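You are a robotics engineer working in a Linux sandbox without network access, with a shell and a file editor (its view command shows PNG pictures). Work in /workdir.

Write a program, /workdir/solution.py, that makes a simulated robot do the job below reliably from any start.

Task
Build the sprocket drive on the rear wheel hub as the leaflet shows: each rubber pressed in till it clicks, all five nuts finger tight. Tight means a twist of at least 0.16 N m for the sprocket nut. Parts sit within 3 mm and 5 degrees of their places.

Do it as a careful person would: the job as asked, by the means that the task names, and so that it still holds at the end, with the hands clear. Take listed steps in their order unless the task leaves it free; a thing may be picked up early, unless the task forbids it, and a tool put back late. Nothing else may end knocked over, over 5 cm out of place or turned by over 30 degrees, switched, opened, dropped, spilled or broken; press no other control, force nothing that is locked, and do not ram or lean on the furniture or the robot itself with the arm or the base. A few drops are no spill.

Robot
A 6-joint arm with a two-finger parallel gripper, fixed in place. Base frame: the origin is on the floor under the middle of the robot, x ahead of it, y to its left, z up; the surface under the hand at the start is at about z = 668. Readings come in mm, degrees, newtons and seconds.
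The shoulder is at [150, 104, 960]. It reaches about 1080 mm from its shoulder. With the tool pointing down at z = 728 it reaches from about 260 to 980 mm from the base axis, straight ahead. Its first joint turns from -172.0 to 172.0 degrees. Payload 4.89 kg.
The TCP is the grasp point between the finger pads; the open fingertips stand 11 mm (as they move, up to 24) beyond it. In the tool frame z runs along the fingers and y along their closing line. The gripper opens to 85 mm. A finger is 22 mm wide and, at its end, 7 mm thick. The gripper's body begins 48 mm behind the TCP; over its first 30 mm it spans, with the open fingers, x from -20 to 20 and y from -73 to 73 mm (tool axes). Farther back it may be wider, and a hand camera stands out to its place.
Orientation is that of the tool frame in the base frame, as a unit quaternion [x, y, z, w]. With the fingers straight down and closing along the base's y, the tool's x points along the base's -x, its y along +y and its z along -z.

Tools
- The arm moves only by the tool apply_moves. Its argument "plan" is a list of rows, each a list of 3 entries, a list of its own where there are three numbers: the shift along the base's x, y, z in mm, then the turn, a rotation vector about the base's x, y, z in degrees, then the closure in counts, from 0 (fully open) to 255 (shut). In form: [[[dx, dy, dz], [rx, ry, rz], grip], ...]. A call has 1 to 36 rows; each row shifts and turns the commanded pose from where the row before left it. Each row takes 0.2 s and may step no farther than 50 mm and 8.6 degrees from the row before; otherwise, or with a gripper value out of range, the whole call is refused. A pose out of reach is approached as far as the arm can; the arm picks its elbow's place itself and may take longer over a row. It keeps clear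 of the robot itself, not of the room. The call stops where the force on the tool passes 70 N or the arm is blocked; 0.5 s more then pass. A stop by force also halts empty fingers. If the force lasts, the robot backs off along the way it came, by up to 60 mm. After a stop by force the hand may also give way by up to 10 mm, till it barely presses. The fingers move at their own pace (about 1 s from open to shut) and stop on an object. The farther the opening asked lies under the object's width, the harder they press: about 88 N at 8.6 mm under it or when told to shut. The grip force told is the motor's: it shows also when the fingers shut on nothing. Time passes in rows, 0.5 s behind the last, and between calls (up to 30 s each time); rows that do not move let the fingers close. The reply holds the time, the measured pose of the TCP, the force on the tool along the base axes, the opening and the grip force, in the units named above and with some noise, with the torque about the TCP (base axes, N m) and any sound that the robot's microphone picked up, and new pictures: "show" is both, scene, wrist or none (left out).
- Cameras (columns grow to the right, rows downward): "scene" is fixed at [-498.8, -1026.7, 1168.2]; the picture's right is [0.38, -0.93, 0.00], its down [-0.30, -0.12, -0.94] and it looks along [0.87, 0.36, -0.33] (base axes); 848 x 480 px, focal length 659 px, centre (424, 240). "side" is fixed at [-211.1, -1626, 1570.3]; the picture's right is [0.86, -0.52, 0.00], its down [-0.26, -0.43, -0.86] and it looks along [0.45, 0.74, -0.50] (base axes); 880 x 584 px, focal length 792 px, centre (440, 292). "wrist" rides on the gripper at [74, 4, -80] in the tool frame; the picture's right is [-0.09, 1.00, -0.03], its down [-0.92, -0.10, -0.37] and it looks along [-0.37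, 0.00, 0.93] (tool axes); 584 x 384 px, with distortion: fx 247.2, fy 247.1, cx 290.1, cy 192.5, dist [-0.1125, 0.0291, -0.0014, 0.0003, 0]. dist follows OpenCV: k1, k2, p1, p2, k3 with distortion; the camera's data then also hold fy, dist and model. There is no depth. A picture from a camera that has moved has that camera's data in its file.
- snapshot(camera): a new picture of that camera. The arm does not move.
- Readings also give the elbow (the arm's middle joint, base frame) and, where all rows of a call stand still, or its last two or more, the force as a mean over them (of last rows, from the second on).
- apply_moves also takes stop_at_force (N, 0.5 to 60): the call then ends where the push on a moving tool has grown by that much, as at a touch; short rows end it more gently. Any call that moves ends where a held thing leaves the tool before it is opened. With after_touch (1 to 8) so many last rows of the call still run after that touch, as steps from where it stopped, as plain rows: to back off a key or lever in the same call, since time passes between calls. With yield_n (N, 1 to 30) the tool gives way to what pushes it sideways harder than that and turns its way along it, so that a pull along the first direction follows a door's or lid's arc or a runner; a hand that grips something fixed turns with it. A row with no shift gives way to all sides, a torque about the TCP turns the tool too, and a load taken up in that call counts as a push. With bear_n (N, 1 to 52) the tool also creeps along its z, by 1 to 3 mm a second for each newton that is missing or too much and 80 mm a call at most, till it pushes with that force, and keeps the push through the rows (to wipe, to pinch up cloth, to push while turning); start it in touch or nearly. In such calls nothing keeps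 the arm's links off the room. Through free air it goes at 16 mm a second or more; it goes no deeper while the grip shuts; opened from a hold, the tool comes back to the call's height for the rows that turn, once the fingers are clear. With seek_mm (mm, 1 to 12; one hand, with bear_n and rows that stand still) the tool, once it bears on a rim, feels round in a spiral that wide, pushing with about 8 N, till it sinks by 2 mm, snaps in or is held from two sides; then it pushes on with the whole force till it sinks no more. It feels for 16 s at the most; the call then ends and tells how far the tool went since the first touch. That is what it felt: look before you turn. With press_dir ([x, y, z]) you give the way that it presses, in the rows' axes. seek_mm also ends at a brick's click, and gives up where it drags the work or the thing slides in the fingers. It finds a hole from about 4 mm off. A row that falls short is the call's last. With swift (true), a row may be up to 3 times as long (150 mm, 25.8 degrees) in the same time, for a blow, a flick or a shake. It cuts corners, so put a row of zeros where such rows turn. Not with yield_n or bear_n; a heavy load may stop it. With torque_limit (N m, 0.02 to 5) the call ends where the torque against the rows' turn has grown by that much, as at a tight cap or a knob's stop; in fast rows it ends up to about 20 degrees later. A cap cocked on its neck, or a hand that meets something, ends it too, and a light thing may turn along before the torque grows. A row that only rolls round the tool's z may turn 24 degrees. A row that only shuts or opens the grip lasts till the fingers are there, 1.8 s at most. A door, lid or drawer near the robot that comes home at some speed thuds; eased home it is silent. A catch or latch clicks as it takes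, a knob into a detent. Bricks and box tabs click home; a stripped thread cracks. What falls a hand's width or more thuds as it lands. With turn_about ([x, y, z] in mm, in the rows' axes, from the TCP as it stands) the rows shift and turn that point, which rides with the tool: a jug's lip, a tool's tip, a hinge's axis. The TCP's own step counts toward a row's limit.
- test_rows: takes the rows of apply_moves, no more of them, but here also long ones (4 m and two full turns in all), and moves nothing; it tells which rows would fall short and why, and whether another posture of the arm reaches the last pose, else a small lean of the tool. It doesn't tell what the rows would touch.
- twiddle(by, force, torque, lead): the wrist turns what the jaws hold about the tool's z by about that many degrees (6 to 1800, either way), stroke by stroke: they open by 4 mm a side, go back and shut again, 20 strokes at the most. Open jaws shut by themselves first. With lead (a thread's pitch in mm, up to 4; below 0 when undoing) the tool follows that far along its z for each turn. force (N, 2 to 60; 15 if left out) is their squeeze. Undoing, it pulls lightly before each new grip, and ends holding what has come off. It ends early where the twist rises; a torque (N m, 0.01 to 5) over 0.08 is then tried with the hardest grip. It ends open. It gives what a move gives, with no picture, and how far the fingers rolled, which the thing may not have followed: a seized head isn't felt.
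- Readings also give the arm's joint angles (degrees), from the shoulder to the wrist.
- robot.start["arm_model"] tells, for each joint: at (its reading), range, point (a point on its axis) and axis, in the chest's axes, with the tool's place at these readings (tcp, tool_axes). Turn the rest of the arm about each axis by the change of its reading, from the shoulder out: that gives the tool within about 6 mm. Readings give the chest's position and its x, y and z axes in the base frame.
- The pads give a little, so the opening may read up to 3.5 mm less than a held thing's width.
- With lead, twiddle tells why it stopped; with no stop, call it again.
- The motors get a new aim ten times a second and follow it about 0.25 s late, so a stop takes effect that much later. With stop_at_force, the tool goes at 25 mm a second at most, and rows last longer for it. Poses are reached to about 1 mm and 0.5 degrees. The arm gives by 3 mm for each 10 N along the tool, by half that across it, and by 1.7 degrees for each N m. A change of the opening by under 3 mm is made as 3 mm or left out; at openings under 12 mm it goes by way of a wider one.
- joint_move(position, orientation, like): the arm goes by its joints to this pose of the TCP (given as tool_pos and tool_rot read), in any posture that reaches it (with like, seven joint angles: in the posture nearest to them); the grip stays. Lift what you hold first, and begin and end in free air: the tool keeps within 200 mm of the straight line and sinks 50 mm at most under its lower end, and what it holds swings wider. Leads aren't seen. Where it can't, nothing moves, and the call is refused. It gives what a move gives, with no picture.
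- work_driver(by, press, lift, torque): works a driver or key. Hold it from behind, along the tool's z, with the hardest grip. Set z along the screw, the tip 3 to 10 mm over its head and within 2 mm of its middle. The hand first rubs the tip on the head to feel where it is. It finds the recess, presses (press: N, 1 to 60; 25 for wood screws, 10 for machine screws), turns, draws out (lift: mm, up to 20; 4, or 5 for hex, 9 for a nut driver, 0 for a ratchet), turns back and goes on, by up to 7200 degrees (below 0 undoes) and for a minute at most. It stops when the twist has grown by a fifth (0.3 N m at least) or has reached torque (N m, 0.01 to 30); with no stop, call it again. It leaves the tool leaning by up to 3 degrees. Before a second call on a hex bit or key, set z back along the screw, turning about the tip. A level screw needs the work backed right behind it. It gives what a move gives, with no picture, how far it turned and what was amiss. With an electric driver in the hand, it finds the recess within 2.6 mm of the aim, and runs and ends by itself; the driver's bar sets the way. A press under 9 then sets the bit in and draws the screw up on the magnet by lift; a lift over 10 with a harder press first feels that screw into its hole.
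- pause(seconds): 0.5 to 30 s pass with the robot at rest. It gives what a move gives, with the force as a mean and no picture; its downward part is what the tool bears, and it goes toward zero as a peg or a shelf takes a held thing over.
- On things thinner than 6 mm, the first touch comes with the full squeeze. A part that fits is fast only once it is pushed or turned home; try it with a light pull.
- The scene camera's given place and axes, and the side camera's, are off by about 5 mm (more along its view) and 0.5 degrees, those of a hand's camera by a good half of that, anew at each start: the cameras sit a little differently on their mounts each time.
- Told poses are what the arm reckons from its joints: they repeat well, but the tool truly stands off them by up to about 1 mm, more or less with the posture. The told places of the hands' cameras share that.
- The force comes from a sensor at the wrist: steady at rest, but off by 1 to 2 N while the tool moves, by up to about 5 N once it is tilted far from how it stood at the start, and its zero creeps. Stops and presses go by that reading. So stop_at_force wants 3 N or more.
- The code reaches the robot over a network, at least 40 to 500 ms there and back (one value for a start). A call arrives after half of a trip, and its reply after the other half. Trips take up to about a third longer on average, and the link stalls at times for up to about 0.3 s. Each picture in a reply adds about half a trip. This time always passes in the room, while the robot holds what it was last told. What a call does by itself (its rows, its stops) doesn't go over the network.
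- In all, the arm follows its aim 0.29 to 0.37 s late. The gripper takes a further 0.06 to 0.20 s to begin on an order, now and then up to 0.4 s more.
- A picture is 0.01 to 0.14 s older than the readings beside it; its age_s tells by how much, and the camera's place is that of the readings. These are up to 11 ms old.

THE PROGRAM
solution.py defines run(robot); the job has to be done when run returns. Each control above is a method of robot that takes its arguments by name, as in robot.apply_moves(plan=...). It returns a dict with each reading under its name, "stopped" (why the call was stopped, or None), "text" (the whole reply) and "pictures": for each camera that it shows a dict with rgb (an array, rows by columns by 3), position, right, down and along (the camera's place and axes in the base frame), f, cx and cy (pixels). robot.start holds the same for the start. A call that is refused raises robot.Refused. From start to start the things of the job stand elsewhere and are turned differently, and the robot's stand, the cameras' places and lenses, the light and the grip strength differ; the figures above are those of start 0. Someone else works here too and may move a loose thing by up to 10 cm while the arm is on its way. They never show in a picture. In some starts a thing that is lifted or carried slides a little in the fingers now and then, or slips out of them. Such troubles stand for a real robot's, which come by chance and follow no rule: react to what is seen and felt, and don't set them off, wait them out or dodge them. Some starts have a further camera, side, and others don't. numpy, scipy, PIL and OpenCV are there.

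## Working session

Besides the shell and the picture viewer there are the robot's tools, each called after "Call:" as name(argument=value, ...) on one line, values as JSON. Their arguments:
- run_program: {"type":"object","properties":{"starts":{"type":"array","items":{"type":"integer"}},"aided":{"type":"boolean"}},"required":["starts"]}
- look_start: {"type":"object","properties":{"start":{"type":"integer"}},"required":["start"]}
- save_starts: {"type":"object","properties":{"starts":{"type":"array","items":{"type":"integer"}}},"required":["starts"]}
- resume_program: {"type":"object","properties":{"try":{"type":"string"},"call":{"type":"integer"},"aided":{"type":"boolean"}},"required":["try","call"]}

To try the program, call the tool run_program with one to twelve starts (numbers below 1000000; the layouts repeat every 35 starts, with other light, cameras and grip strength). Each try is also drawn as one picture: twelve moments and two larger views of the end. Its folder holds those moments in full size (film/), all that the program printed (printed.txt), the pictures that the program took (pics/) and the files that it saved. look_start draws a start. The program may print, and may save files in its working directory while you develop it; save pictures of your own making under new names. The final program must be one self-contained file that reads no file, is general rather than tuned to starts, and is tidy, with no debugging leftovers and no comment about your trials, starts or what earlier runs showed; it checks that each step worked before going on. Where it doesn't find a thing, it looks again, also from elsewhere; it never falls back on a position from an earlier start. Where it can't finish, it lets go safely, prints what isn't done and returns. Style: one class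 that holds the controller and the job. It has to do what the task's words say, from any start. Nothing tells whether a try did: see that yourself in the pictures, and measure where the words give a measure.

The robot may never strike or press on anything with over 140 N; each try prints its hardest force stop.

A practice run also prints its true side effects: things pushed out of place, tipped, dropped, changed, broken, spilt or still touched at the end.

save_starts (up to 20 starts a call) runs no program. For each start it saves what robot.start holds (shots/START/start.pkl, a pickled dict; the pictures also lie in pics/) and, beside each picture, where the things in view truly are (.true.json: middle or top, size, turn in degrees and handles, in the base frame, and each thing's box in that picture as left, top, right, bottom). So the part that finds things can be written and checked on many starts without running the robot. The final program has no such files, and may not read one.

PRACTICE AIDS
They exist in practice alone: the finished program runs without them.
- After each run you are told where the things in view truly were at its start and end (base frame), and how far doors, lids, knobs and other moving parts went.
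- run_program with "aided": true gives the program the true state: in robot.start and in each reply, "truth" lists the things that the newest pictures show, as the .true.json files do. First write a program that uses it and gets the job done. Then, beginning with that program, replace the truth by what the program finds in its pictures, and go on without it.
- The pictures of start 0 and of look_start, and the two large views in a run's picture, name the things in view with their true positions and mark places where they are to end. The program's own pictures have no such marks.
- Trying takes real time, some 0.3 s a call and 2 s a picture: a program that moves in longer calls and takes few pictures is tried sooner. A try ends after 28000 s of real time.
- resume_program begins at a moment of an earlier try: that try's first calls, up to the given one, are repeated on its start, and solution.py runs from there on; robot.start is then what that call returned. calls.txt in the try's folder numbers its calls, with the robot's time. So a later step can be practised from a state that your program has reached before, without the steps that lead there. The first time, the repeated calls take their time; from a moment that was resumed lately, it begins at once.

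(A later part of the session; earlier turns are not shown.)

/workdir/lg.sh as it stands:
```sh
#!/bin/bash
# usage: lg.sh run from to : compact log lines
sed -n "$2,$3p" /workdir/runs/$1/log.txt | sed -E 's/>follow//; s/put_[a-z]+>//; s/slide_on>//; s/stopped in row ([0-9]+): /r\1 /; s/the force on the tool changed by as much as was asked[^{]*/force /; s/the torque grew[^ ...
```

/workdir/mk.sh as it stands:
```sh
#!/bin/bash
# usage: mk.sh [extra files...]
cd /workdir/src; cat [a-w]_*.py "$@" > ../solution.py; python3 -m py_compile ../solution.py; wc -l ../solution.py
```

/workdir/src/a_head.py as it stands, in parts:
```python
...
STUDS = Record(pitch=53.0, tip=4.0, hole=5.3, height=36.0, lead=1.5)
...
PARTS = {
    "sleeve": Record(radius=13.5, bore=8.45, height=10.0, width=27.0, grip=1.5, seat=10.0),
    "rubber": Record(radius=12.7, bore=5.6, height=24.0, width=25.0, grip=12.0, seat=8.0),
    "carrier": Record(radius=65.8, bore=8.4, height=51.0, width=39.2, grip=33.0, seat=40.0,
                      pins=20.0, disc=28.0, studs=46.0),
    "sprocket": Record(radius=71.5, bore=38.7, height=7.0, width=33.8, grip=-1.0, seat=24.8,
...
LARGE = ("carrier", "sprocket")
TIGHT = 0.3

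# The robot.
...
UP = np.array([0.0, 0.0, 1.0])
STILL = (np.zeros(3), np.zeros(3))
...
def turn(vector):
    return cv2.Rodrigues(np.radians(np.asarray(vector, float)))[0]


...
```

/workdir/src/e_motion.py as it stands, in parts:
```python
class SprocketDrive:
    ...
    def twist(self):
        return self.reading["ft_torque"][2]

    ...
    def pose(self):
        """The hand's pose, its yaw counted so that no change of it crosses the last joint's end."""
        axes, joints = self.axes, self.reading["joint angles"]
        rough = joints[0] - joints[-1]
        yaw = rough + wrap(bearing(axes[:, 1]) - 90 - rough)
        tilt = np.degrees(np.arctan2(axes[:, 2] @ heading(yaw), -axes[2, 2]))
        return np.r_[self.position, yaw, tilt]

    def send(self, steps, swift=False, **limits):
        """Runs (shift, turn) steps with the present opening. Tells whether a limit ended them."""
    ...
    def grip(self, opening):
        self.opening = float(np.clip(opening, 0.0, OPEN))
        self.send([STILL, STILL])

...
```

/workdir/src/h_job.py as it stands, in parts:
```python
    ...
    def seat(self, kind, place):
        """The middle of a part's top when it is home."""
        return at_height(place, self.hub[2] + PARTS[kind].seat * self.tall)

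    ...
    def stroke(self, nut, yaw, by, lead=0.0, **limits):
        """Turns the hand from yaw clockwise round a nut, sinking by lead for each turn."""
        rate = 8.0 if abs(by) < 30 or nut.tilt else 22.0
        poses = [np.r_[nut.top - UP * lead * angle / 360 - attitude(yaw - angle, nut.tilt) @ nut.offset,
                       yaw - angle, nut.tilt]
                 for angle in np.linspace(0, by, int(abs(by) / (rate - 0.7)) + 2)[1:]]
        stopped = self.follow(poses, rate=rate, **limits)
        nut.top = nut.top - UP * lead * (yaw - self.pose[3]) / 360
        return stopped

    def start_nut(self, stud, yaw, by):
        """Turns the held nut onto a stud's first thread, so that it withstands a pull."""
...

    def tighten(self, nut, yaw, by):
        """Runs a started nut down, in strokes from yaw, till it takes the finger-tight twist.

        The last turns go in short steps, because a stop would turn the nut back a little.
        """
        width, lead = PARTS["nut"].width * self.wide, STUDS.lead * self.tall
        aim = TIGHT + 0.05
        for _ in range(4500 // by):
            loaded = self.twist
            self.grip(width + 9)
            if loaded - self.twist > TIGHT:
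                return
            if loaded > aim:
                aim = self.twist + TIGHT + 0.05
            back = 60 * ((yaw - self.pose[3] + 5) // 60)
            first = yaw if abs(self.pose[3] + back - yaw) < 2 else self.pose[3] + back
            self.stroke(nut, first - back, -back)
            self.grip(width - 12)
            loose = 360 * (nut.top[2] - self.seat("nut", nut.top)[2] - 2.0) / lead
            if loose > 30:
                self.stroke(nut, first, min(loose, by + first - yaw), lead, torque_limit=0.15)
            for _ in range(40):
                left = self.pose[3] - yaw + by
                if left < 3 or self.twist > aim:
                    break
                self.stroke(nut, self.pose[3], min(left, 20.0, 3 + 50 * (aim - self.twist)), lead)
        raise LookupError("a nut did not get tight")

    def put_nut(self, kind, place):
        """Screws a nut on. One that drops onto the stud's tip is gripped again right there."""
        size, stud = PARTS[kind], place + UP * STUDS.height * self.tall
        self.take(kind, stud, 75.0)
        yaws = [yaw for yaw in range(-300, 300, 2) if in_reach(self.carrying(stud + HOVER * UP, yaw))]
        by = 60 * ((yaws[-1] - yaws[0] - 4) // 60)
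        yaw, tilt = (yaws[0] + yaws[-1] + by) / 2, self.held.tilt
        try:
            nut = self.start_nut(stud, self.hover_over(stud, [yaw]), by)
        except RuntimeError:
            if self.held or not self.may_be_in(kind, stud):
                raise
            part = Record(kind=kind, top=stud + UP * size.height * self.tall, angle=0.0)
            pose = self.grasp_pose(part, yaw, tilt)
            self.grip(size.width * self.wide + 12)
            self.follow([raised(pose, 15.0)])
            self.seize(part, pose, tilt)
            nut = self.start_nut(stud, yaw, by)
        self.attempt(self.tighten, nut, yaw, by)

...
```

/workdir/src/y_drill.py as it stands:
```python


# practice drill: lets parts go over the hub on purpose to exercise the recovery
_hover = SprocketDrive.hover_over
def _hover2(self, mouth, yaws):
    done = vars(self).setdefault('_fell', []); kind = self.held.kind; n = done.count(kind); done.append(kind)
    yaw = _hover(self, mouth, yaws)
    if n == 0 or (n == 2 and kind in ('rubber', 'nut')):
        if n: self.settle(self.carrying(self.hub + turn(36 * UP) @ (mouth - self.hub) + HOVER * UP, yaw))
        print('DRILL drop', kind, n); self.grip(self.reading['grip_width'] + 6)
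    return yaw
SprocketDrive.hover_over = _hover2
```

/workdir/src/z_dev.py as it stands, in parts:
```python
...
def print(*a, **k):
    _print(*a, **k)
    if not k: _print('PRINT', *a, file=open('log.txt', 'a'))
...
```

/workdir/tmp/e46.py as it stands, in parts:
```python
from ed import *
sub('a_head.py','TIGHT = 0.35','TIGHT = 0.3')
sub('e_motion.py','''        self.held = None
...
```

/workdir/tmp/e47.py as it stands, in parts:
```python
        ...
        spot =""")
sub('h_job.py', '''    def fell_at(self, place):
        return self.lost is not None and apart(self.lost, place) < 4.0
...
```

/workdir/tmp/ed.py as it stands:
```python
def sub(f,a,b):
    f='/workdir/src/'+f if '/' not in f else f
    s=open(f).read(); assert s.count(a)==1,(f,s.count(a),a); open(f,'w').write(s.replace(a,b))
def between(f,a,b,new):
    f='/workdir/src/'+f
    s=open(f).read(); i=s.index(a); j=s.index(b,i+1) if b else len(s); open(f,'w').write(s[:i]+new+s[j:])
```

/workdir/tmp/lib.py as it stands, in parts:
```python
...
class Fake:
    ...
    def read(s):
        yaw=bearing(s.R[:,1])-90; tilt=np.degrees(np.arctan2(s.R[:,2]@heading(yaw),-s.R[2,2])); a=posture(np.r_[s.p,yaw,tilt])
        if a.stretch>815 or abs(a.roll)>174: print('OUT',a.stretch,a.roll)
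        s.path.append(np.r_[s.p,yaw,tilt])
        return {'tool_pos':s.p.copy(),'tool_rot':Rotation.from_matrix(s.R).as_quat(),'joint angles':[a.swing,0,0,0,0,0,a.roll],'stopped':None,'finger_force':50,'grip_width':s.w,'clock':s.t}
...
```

```bash
cd /workdir/tmp && cat > e48.py <<'EOF'
from ed import *
sub('a_head.py', 'TIGHT = 0.3\n', 'TWIST = Record(least=0.19, enough=0.24, aim=0.31)    # for a finger-tight nut\n')
between('h_job.py', '    def tighten(self', '    def put_nut(self', '''    def nip_up(self, nut, last, aim):
        """Turns the gripped nut on in short steps, till the twist is aim or the hand's yaw is last.

        Tells whether the nut has forced the pads apart before that.
        """
        shut = self.reading["grip_width"]
        for _ in range(40):
            by = min(self.pose[3] - last, 20.0, 3 + 50 * (aim - self.twist))
            if by < 3 or self.reading["grip_width"] > shut + 0.8:
                break
            lever, sink = self.axes @ nut.offset, UP * STUDS.lead * self.tall * by / 360
            self.send([((lever - turn(-by * UP) @ lever - sink) / 3, -by * UP / 3)] * 3 + [STILL])
            nut.top = nut.top - sink
        return self.reading["grip_width"] > shut + 0.8

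    def tighten(self, nut, yaw, by):
        """Runs a started nut down, in strokes from yaw, till it takes the finger-tight twist.

        The last turns go in short steps, because a stop would turn the nut back a little.
        """
        width, lead = PARTS["nut"].width * self.wide, STUDS.lead * self.tall
        aim, slow, forced = TWIST.aim, self.seat("nut", nut.top)[2] + 2.0, False
        for _ in range(4500 // by):
            loaded = self.twist
            self.grip(width + 9)
            if loaded - self.twist > (TWIST.least if forced else TWIST.enough):
                return
            if loaded > aim:
                aim = self.twist + TWIST.aim
            back = 60 * ((yaw - self.pose[3] + 5) // 60)
            first = yaw if abs(self.pose[3] + back - yaw) < 2 else self.pose[3] + back
            self.stroke(nut, first - back, -back)
            self.grip(width - 12)
            loose = min(360 * (nut.top[2] - slow) / lead, by + first - yaw)
            if loose > 30 and self.stroke(nut, first, loose, lead, torque_limit=0.15):
                slow += 2.0
            forced = self.nip_up(nut, yaw - by, aim)
        raise LookupError("a nut did not get tight")

''')
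sub('h_job.py', 'rate = 8.0 if abs(by) < 30 or nut.tilt else 22.0', 'rate = 8.0 if nut.tilt else 22.0')
sub('h_job.py', '''            nut = self.start_nut(stud, yaw, by)
        self.attempt''', '''            nut = self.start_nut(stud, yaw, by)
        self.attempt''')
EOF
python3 e48.py; cd /workdir; n=$(grep -n "DRILL drop nut 0" runs/018_start9/log.txt | cut -d: -f1); ./lg.sh 018_start9 $((n-3)) $((n+18)) | cut -c1-130; grep "survey " runs/018_start9/log.txt; n=$(grep -n "start_nut>feel" runs/018_start9/log.txt | sed -n 2p | cut -d: -f1); ./lg.sh 018_start9 $((n-1)) $((n+4)) | cut -c1-130
```

```text
340 t757 hover_over>travel d[36.77 44.21 71.9 ] j-149.8 F[0.1, -0.1, 0.4] T[0.01] w18.5 f32.6 
 look v073 hover_over>look
 measure nut q0.73 d[36.43 44.7 58.63] a25.7 err[ 0.46 -0.22 0.35] yaw-154.0 tilt0
PRINT DRILL drop nut 0
342 t759 grip d[36.77 44.11 72. ] j-149.7 F[-0.1, -0.6, 0.4] T[0.01] w24.8 f0.1 
343 t760 grip d[36.77 44.11 72. ] j-149.7 F[0.1, -0.2, 0.4] T[0.02] w30.8 f0.0 
344 t762 put_nut d[36.97 45.31 78. ] j-149.7 F[0.3, -0.5, -0.1] T[-0.01] w30.8 f0.1 
345 t763 seize>settle d[36.67 44.41 78.1 ] j-149.6 F[0.1, 0.0, -0.6] T[0.01] w30.8 f0.1 
346 t765 seize>feel d[36.77 44.21 63. ] j-149.6 F[0.6, 0.2, -0.3] T[0.02] w30.8 f0.1 
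347 t767 seize>grip d[36.87 44.31 63.1 ] j-149.6 F[1.6, 0.8, -0.1] T[0.02] w18.5 f32.5 
348 t768 start_nut>offers>settle d[36.17 44.01 64.3 ] j-150.2 F[0.0, -1.0, -4.3] T[-0.01] w18.5 f32.8 
349 t770 start_nut>offers>settle d[37.17 43.51 64.9 ] j-150.2 F[0.3, -0.9, -4.6] T[-0.02] w18.5 f33.4 
350 t771 start_nut>offers>settle d[37.17 43.61 65. ] j-150.2 F[-0.7, -2.9, -5.5] T[0.01] w18.5 f33.3 
351 t772 start_nut>offers>settle d[37.07 43.51 65.2 ] j-150.1 F[-0.1, -3.4, -7.4] T[0.0] w18.5 f32.3 
352 t775 start_nut>feel d[37.47 44.51 63.1 ] j-150.1 F[0.0, -1.0, 1.1] T[0.0] w18.5 f32.7 STOP r11 force 
353 t779 start_nut>stroke d[38.67 44.81 61.3 ] j150.3 F[-1.0, -0.1, 3.8] T[0.02] w18.5 f33.1 
354 t780 start_nut>rise d[37.17 44.51 63.5 ] j150.0 F[-0.4, -2.7, -7.5] T[-0.03] w18.5 f32.5 
355 t782 start_nut>rise d[37.47 44.61 63.1 ] j150.0 F[0.4, -0.5, -0.5] T[0.0] w18.5 f33.0 
356 t783 tighten>grip d[37.47 44.61 63.2 ] j150.5 F[0.5, -0.7, 0.4] T[0.01] w27.5 f0.1 
357 t787 tighten>stroke d[37.57 44.71 62.2 ] j-150.0 F[0.8, -0.4, 0.0] T[0.02] w27.5 f0.1 
358 t789 tighten>grip d[37.57 44.61 62.3 ] j-149.9 F[0.2, -0.4, 0.2] T[0.01] w18.5 f33.0 
359 t793 tighten>stroke d[37.27 44.41 60.9 ] j150.2 F[0.1, 0.0, -0.4] T[0.02] w18.5 f33.0 
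   survey [ 671.03 -302.91  779.4 ] 1.0892875325003344 1.032244478129209 709.2025736598218 [-1.38 -1.28  0.44  0.27  0.17 -0.14]
415 t924 start_nut>offers>settle d[-55.73 -13.99 67.2 ] j-150.8 F[-0.6, 0.1, 0.2] T[0.02] w18.5 f33.1 
416 t926 start_nut>feel d[-55.83 -14.09 62.4 ] j-150.9 F[0.5, -0.4, 1.1] T[0.03] w18.5 f32.7 STOP r10 force 
417 t930 start_nut>stroke d[-56.23 -14.39 60.7 ] j149.0 F[-0.1, 1.0, 2.6] T[0.02] w18.5 f32.8 
418 t932 start_nut>rise d[-55.53 -13.99 62.8 ] j149.1 F[5.1, -0.9, -6.1] T[0.0] w18.5 f32.5 
419 t934 start_nut>rise d[-55.93 -14.39 61.9 ] j148.9 F[3.0, 0.4, -1.6] T[-0.01] w18.5 f32.6 
420 t935 tighten>grip d[-56.23 -14.19 61.9 ] j149.0 F[-0.2, 0.0, 0.2] T[0.01] w27.5 f0.2 
```

```bash
cd /workdir/tmp && python3 - <<'EOF'
from ed import *
sub('h_job.py','top=stud + UP * size.height * self.tall, angle=0.0)','top=stud + UP * (size.height * self.tall - 1.5), angle=0.0)')
EOF
cd /workdir; ./mk.sh y_drill.py z_dev.py; python3 -m pyflakes solution.py 2>/dev/null | head
```

```text
1562 ../solution.py
```

Call:
run_program(starts=[4,10,12,13], aided=true)

```text
start 4: the program ran to its end; ended at 2568 s after 1114 calls; force stops 0; side effects: none; picture: runs/019_start4/film.png
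truly, at the start (base frame, mm): distance sleeve middle [595.0, -607.0, 685.0], turned -89.0 degrees; sprocket carrier middle [685.0, -194.0, 703.0], turned 127.0 degrees; rear sprocket middle [714.0, -563.0, 695.0], turned -113.0 degrees; wheel spacer middle [582.0, -474.0, 687.0], turned 130.0 degrees; cush rubber middle [477.0, -357.0, 691.0], turned 102.0 degrees; cush rubber middle [605.0, -85.0, 691.0], turned -47.0 degrees; cush rubber middle [466.0, -411.0, 691.0], turned 67.0 degrees; cush rubber middle [529.0, -450.0, 691.0], turned -30.0 degrees; cush rubber middle [348.0, -205.0, 691.0], turned 59.0 degrees; sprocket nut middle [772.0, -306.0, 685.0], turned 53.0 degrees; sprocket nut middle [510.0, -613.0, 685.0], turned -45.0 degrees; sprocket nut middle [577.0, -311.0, 685.0], turned -70.0 degrees; sprocket nut middle [483.0, -589.0, 685.0], turned 135.0 degrees; sprocket nut middle [783.0, -409.0, 685.0], turned -45.0 degrees
truly, at the end (base frame, mm): distance sleeve middle [661.0, -398.0, 743.0], turned -33.0 degrees; sprocket carrier middle [661.0, -398.0, 751.0], turned 129.0 degrees; rear sprocket middle [662.0, -398.0, 757.0], turned -159.0 degrees; wheel spacer middle [661.0, -398.0, 779.0], turned 105.0 degrees; cush rubber middle [630.0, -378.0, 735.0], turned 33.0 degrees; cush rubber middle [675.0, -432.0, 735.0], turned -17.0 degrees; cush rubber middle [633.0, -421.0, 735.0], turned 58.0 degrees; cush rubber middle [698.0, -396.0, 735.0], turned -176.0 degrees; cush rubber middle [671.0, -362.0, 735.0], turned 110.0 degrees; sprocket nut middle [616.0, -400.0, 765.0], turned 16.0 degrees; sprocket nut middle [649.0, -442.0, 765.0], turned -45.0 degrees; sprocket nut middle [697.0, -369.0, 765.0], turned 21.0 degrees; sprocket nut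 middle [645.0, -355.0, 765.0], turned -165.0 degrees; sprocket nut middle [699.0, -423.0, 765.0], turned -41.0 degrees; sprocket rest middle [710.0, -566.0, 687.0], turned -88.0 degrees; hub leaflet middle [935.0, -490.0, 798.0], turned -86.0 degrees
DRILL drop sleeve 0
Feeling for the sleeve in its place: the sleeve slipped out of the fingers.
DRILL drop rubber 0
Feeling for the rubber in its place: the rubber slipped out of the fingers.
The rubber is too high in its place.
Feeling for the rubber in its place: the rubber has shifted in the fingers.
The rubber is not felt in its place.
DRILL drop rubber 2
Feeling for the rubber in its place: the rubber slipped out of the fingers.
The rubber is not felt in its place.
The rubber is not felt in its place.
The rubber is not felt in its place.
The rubber is not felt in its place.
The rubber is not felt in its place.
DRILL drop carrier 0
Feeling for the carrier in its place: the carrier slipped out of the fingers.
DRILL drop sprocket 0
Feeling for the sprocket in its place: the sprocket slipped out of the fingers.
DRILL drop nut 0
Trying again: the nut slipped out of the fingers.
DRILL drop nut 2
Trying again: the nut slipped out of the fingers.
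DRILL drop spacer 0
Feeling for the spacer in its place: the spacer slipped out of the fingers.
The sprocket drive is built.

start 10: the program ran to its end; ended at 2534 s after 962 calls; force stops 0; side effects: none; picture: runs/019_start10/film.png
truly, at the start (base frame, mm): distance sleeve middle [679.0, 138.0, 813.0], turned -35.0 degrees; sprocket carrier middle [598.0, 493.0, 839.0], turned 65.0 degrees; rear sprocket middle [951.0, 196.0, 829.0], turned 141.0 degrees; wheel spacer middle [865.0, 41.0, 816.0], turned -34.0 degrees; cush rubber middle [624.0, 350.0, 822.0], turned -159.0 degrees; cush rubber middle [509.0, 309.0, 822.0], turned -131.0 degrees; cush rubber middle [589.0, 204.0, 822.0], turned -44.0 degrees; cush rubber middle [531.0, 254.0, 822.0], turned 3.0 degrees; cush rubber middle [395.0, 391.0, 822.0], turned -70.0 degrees; sprocket nut middle [817.0, 162.0, 814.0], turned -23.0 degrees; sprocket nut middle [786.0, -23.0, 814.0], turned -14.0 degrees; sprocket nut middle [750.0, 131.0, 814.0], turned -132.0 degrees; sprocket nut middle [661.0, 192.0, 814.0], turned 101.0 degrees; sprocket nut middle [565.0, 347.0, 814.0], turned -118.0 degrees
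truly, at the end (base frame, mm): distance sleeve middle [751.0, 297.0, 897.0], turned -38.0 degrees; sprocket carrier middle [751.0, 297.0, 909.0], turned 31.0 degrees; rear sprocket middle [751.0, 297.0, 918.0], turned 175.0 degrees; wheel spacer middle [751.0, 296.0, 949.0], turned -18.0 degrees; cush rubber middle [783.0, 333.0, 886.0], turned -94.0 degrees; cush rubber middle [746.0, 248.0, 886.0], turned -133.0 degrees; cush rubber middle [726.0, 338.0, 886.0], turned -41.0 degrees; cush rubber middle [703.0, 286.0, 886.0], turned -69.0 degrees; cush rubber middle [795.0, 277.0, 886.0], turned -46.0 degrees; sprocket nut middle [696.0, 320.0, 929.0], turned -28.0 degrees; sprocket nut middle [781.0, 245.0, 929.0], turned 145.0 degrees; sprocket nut middle [809.0, 310.0, 929.0], turned 35.0 degrees; sprocket nut middle [711.0, 252.0, 929.0], turned 89.0 degrees; sprocket nut middle [756.0, 356.0, 929.0], turned 19.0 degrees; hub leaflet middle [969.0, 485.0, 965.0], turned -40.0 degrees; sprocket rest middle [972.0, 200.0, 816.0], turned -46.0 degrees
DRILL drop sleeve 0
Feeling for the sleeve in its place: the sleeve slipped out of the fingers.
DRILL drop rubber 0
Feeling for the rubber in its place: the rubber slipped out of the fingers.
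The rubber is too high in its place.
Feeling for the rubber in its place: the rubber has shifted in the fingers.
The rubber is not felt in its place.
Feeling for the rubber in its place: the rubber is no longer where it was.
The rubber is not felt in its place.
DRILL drop rubber 2
Feeling for the rubber in its place: the rubber slipped out of the fingers.
The rubber is not felt in its place.
The rubber is not felt in its place.
The rubber is not felt in its place.
The rubber is not felt in its place.
The rubber is not felt in its place.
DRILL drop carrier 0
Feeling for the carrier in its place: the carrier slipped out of the fingers.
DRILL drop sprocket 0
Feeling for the sprocket in its place: the sprocket slipped out of the fingers.
DRILL drop nut 0
DRILL drop nut 2
Trying again: the nut slipped out of the fingers.
DRILL drop spacer 0
Feeling for the spacer in its place: the spacer slipped out of the fingers.
The sprocket drive is built.

start 12: the program ran to its end; ended at 2554 s after 1132 calls; force stops 0; side effects: none; picture: runs/019_start12/film.png
truly, at the start (base frame, mm): distance sleeve middle [287.0, -633.0, 774.0], turned 65.0 degrees; sprocket carrier middle [619.0, -368.0, 793.0], turned -8.0 degrees; rear sprocket middle [526.0, -783.0, 785.0], turned 66.0 degrees; wheel spacer middle [469.0, -677.0, 776.0], turned -124.0 degrees; cush rubber middle [455.0, -299.0, 780.0], turned 124.0 degrees; cush rubber middle [433.0, -576.0, 780.0], turned -37.0 degrees; cush rubber middle [496.0, -476.0, 780.0], turned 7.0 degrees; cush rubber middle [347.0, -299.0, 780.0], turned 29.0 degrees; cush rubber middle [443.0, -633.0, 780.0], turned 93.0 degrees; sprocket nut middle [423.0, -426.0, 774.0], turned -43.0 degrees; sprocket nut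 middle [344.0, -542.0, 774.0], turned -21.0 degrees; sprocket nut middle [589.0, -481.0, 774.0], turned -15.0 degrees; sprocket nut middle [492.0, -334.0, 774.0], turned -103.0 degrees; sprocket nut middle [377.0, -666.0, 774.0], turned 85.0 degrees; knurled cover nut middle [812.0, -168.0, 891.0], turned 76.0 degrees; cylinder head leaflet middle [637.0, 57.0, 907.0], turned 33.0 degrees
truly, at the end (base frame, mm): distance sleeve middle [559.0, -596.0, 838.0], turned 67.0 degrees; sprocket carrier middle [559.0, -595.0, 847.0], turned -33.0 degrees; rear sprocket middle [559.0, -595.0, 854.0], turned 39.0 degrees; wheel spacer middle [560.0, -595.0, 878.0], turned -130.0 degrees; cush rubber middle [600.0, -606.0, 829.0], turned 131.0 degrees; cush rubber middle [520.0, -611.0, 829.0], turned -15.0 degrees; cush rubber middle [532.0, -563.0, 829.0], turned 21.0 degrees; cush rubber middle [562.0, -637.0, 829.0], turned 103.0 degrees; cush rubber middle [582.0, -560.0, 829.0], turned 141.0 degrees; sprocket nut middle [592.0, -636.0, 862.0], turned -112.0 degrees; sprocket nut middle [531.0, -639.0, 862.0], turned -52.0 degrees; sprocket nut middle [509.0, -582.0, 862.0], turned -117.0 degrees; sprocket nut middle [608.0, -577.0, 862.0], turned 130.0 degrees; sprocket nut middle [556.0, -544.0, 862.0], turned 71.0 degrees; hub leaflet middle [787.0, -655.0, 907.0], turned -99.0 degrees; sprocket rest middle [530.0, -785.0, 776.0], turned -116.0 degrees
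DRILL drop sleeve 0
Feeling for the sleeve in its place: the sleeve slipped out of the fingers.
Trying again: the rubber is no longer where it was.
DRILL drop rubber 0
Feeling for the rubber in its place: the rubber slipped out of the fingers.
The rubber is too high in its place.
Feeling for the rubber in its place: the rubber would not go into its place.
The rubber is not felt in its place.
DRILL drop rubber 2
Feeling for the rubber in its place: the rubber slipped out of the fingers.
The rubber is not felt in its place.
The rubber is not felt in its place.
The rubber is not felt in its place.
The rubber is not felt in its place.
The rubber is not felt in its place.
DRILL drop carrier 0
Feeling for the carrier in its place: the carrier slipped out of the fingers.
The carrier is too high in its place.
DRILL drop sprocket 0
Feeling for the sprocket in its place: the sprocket slipped out of the fingers.
DRILL drop nut 0
DRILL drop nut 2
Trying again: the nut slipped out of the fingers.
DRILL drop spacer 0
Feeling for the spacer in its place: the spacer slipped out of the fingers.
The sprocket drive is built.

start 13: the program ran to its end; ended at 2891 s after 1052 calls; force stops 0; side effects: none; picture: runs/019_start13/film.png
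truly, at the start (base frame, mm): distance sleeve middle [367.0, -580.0, 778.0], turned -45.0 degrees; sprocket carrier middle [552.0, -792.0, 801.0], turned 158.0 degrees; rear sprocket middle [231.0, -740.0, 791.0], turned 31.0 degrees; wheel spacer middle [296.0, -488.0, 781.0], turned -172.0 degrees; cush rubber middle [438.0, -508.0, 786.0], turned -79.0 degrees; cush rubber middle [627.0, -686.0, 786.0], turned -133.0 degrees; cush rubber middle [522.0, -689.0, 786.0], turned -25.0 degrees; cush rubber middle [538.0, -426.0, 786.0], turned -17.0 degrees; cush rubber middle [664.0, -583.0, 786.0], turned -150.0 degrees; sprocket nut middle [441.0, -642.0, 779.0], turned 60.0 degrees; sprocket nut middle [406.0, -687.0, 779.0], turned 54.0 degrees; sprocket nut middle [582.0, -642.0, 779.0], turned 17.0 degrees; sprocket nut middle [279.0, -843.0, 779.0], turned -18.0 degrees; sprocket nut middle [178.0, -588.0, 779.0], turned -129.0 degrees
truly, at the end (base frame, mm): distance sleeve middle [409.0, -774.0, 854.0], turned -61.0 degrees; sprocket carrier middle [409.0, -774.0, 865.0], turned 175.0 degrees; rear sprocket middle [409.0, -774.0, 872.0], turned -41.0 degrees; wheel spacer middle [409.0, -774.0, 901.0], turned -156.0 degrees; cush rubber middle [368.0, -784.0, 844.0], turned -94.0 degrees; cush rubber middle [387.0, -739.0, 844.0], turned 49.0 degrees; cush rubber middle [436.0, -742.0, 844.0], turned -98.0 degrees; cush rubber middle [406.0, -816.0, 844.0], turned -146.0 degrees; cush rubber middle [448.0, -790.0, 844.0], turned 158.0 degrees; sprocket nut middle [375.0, -813.0, 882.0], turned 135.0 degrees; sprocket nut middle [413.0, -723.0, 882.0], turned -46.0 degrees; sprocket nut middle [361.0, -754.0, 882.0], turned -108.0 degrees; sprocket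 nut middle [459.0, -762.0, 882.0], turned -163.0 degrees; sprocket nut middle [436.0, -818.0, 882.0], turned -136.0 degrees; sprocket rest middle [236.0, -728.0, 780.0], turned 178.0 degrees; hub leaflet middle [479.0, -1040.0, 920.0], turned 176.0 degrees
DRILL drop sleeve 0
Feeling for the sleeve in its place: the sleeve slipped out of the fingers.
DRILL drop rubber 0
Feeling for the rubber in its place: the rubber slipped out of the fingers.
The rubber is too high in its place.
The rubber is not felt in its place.
DRILL drop rubber 2
Feeling for the rubber in its place: the rubber slipped out of the fingers.
The rubber is not felt in its place.
The rubber is not felt in its place.
The rubber is not felt in its place.
The rubber is not felt in its place.
DRILL drop carrier 0
Feeling for the carrier in its place: the carrier slipped out of the fingers.
DRILL drop sprocket 0
Feeling for the sprocket in its place: the sprocket slipped out of the fingers.
Trying again: the fingers did not close on the nut.
DRILL drop nut 0
DRILL drop nut 2
Trying again: the nut slipped out of the fingers.
DRILL drop spacer 0
Feeling for the spacer in its place: the spacer slipped out of the fingers.
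The sprocket drive is built.
```

```bash
cd /workdir; cat > stats.py <<'EOF'
import re,sys,glob,numpy as np
for r in sorted(sum([glob.glob(f'/workdir/runs/{a}*') for a in sys.argv[1:]],[])):
    A=open(r+'/log.txt').read().split('\n')
    def FT(l): return eval(re.search(r'F(\[[^]]*\])',l)[1])+eval(re.search(r'T(\[[^]]*\])',l)[1])
    L=[l for l in A if 'tighten>' in l]
    F=np.array([FT(l) for l in L]) if L else np.zeros((1,6))
    fin=[f"{FT(A[i-2])[5]-FT(A[i-1])[5]:.2f}/{l.split()[-1]}" for i,l in enumerate(A) if 'tight reckon' in l]
    ex=[float(l.split()[1]) for l in A if l.startswith('   excess')]
    ok=[e for e in ex if abs(e)<2.5]
    allF=np.array([FT(l) for l in A if re.match(r'\d+ t\d+',l)])
    sv=[l for l in A if l.startswith('   survey')][0].split(']')[1].split()[:2]
    print(r.split('/')[-1],'w%.2f t%.2f'%tuple(map(float,sv)),'side%.0f'%np.hypot(F[:,0],F[:,1]).max(),'Tmin%.2f'%F[:,5].min(),' '.join(fin),'ex%.1f..%.1f'%(min(ok),max(ok)),'Fmax%.0f'%np.abs(allF[:,:3]).max(),'pop',sum(l.count('pop') for l in A),'stops',sum('STOP' in l for l in L),'offers',sum('insert>feel' in l for l in A),sum('start_nut>feel' in l for l in A))
EOF
python3 stats.py 019; n=$(grep -n "too high" runs/019_start13/log.txt | cut -d: -f1); ./lg.sh 019_start13 $((n-1)) $((n+16)) | cut -c1-140;  n=$(grep -n "did not close" runs/019_start13/log.txt | cut -d: -f1); ./lg.sh 019_start13 $((n-10)) $((n+8)) | cut -c1-140
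```

```text
019_start10 w1.13 t1.23 side5 Tmin-0.05 0.48/1.10 0.52/0.86 0.35/-0.34 0.48/0.57 0.47/0.45 ex-0.2..0.4 Fmax27 pop 0 stops 0 offers 5 5
019_start12 w0.98 t0.95 side10 Tmin-0.07 0.36/0.23 0.38/1.25 0.46/0.25 0.43/-1.07 0.44/0.54 ex-0.6..0.2 Fmax27 pop 0 stops 0 offers 19 5
019_start13 w0.97 t1.11 side6 Tmin-0.09 0.40/0.17 0.34/0.61 0.39/0.22 0.39/-0.69 0.46/-0.41 ex-0.9..0.1 Fmax23 pop 0 stops 1 offers 10 5
019_start4 w0.86 t0.86 side9 Tmin0.00 0.31/-0.63 0.28/0.12 0.27/1.03 0.32/0.81 0.31/0.83 ex-0.4..0.5 Fmax50 pop 0 stops 0 offers 13 5
 excess 13.6 clicked False
PRINT The rubber is too high in its place.
98 t271 mount_part>travel d[27.11 31.76 57.23] j57.9 F[-0.6, -0.6, 0.0] T[-0.04] w0.0 f43.6 
99 t274 take>pick>travel d[27.01 32.16 77.63] j61.7 F[-0.6, -0.5, -0.1] T[-0.02] w47.9 f0.1 
100 t275 take>pick>seize>settle d[27.01 32.06 77.63] j61.7 F[-0.8, -0.6, -0.2] T[-0.03] w45.2 f0.1 
101 t281 take>pick>seize>feel d[27.11 31.86 33.73] j61.7 F[-0.7, -0.6, 0.1] T[0.0] w45.2 f0.0 
102 t283 take>pick>seize>grip d[29.61 30.36 37.83] j62.1 F[5.8, -4.7, 5.9] T[-0.03] w24.7 f54.0 
103 t286 hover_over>travel d[25.11 32.96 48.43] j58.1 F[-0.6, -0.4, 0.4] T[-0.01] w24.3 f53.7 
 look v030 hover_over>look
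 measure rubber q0.25 d[25.29 31.56 33.14] a16.0 err[ 2.08 -1.7 2.91] yaw-96.0 tilt10
105 t288 insert>offers>settle d[28.31 33.06 44.63] j58.2 F[-0.4, -0.6, -0.6] T[0.0] w24.3 f53.7 
106 t290 insert>offers>settle d[28.11 32.26 44.63] j58.2 F[-0.5, -0.6, -0.3] T[-0.01] w24.3 f54.2 
107 t292 insert>feel d[29.21 31.86 40.23] j58.2 F[1.9, -2.0, 1.0] T[-0.01] w24.3 f53.3 STOP r6 force 
108 t294 insert>offers>settle d[26.01 32.86 44.53] j58.1 F[-0.6, -0.9, 0.2] T[-0.02] w24.3 f53.4 
109 t295 insert>offers>settle d[26.21 32.86 44.63] j58.1 F[-0.5, -0.7, 0.3] T[-0.03] w24.3 f53.6 
110 t297 insert>offers>settle d[27.01 32.46 44.93] j58.1 F[-0.4, -0.7, 0.1] T[-0.02] w24.3 f54.2 
111 t298 insert>offers>settle d[26.91 32.46 44.93] j58.1 F[-0.6, -0.9, 0.2] T[-0.02] w24.3 f53.9 
112 t301 insert>feel d[27.51 33.06 42.53] j58.1 F[0.3, -1.2, 0.7] T[-0.01] w24.3 f53.3 STOP r6 force 
511 t1411 take>pick>travel d[ -1.69 201.86 -4.47] j-99.9 F[-0.4, -0.5, 0.7] T[-0.01] w39.9 f0.1 
 look v111 take>pick>look
 measure nut q0.79 d[ -1.7 202.51 -63.61] a-0.0 err[0.08 0.25 0.37] yaw60.0 tilt0
513 t1413 take>pick>seize>settle d[ -1.19 202.96 -4.17] j-99.8 F[-0.7, -0.2, 0.5] T[-0.01] w28.1 f0.1 
514 t1415 take>pick>seize>settle d[ -1.29 202.96 -4.17] j-99.8 F[-0.9, -0.3, 0.5] T[0.0] w28.1 f0.0 
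515 t1416 take>pick>seize>settle d[ -2.09 202.36 -4.27] j-99.9 F[-1.0, -0.3, 0.2] T[0.0] w28.1 f0.0 
516 t1418 take>pick>seize>settle d[ -2.09 202.46 -4.27] j-99.9 F[-0.9, -0.6, 0.2] T[0.0] w28.1 f0.1 
517 t1424 take>pick>seize>feel d[ -2.09 202.46 -50.87] j-99.9 F[-0.6, -0.7, 0.4] T[0.0] w28.1 f0.1 
518 t1426 take>pick>seize>grip d[ -1.99 202.46 -50.87] j-99.9 F[-0.6, -0.6, 0.2] T[0.0] w4.6 f0.1 
519 t1428 take>pick>seize>grip d[ -2.09 202.46 -50.87] j-99.9 F[-0.7, -0.5, 0.3] T[0.01] w28.5 f0.0 
PRINT Trying again: the fingers did not close on the nut.
520 t1431 take>locate>visit>look_round>travel d[ -1.69 202.56 76.23] j-85.2 F[-0.7, -0.9, 0.5] T[-0.02] w85.1 f0.1 
 look v112 take>locate>visit>look_round>look
522 t1439 take>locate>visit>look_round>travel d[ -1.49 202.66 76.53] j84.8 F[-1.5, -0.6, -0.2] T[-0.01] w85.1 f0.1 
 look v113 take>locate>visit>look_round>look
 measure nut q0.00 d[ -1.73 202.7 -63.61] a0.0 err[55.05 41.43 0.37] yaw60.0 tilt0
 likeness nut 0.00
 measure nut q0.89 d[ 31.71 132.45 -63.82] a0.7 err[-0.51 0.19 0.16] yaw60.0 tilt0
 likeness nut 0.94
```

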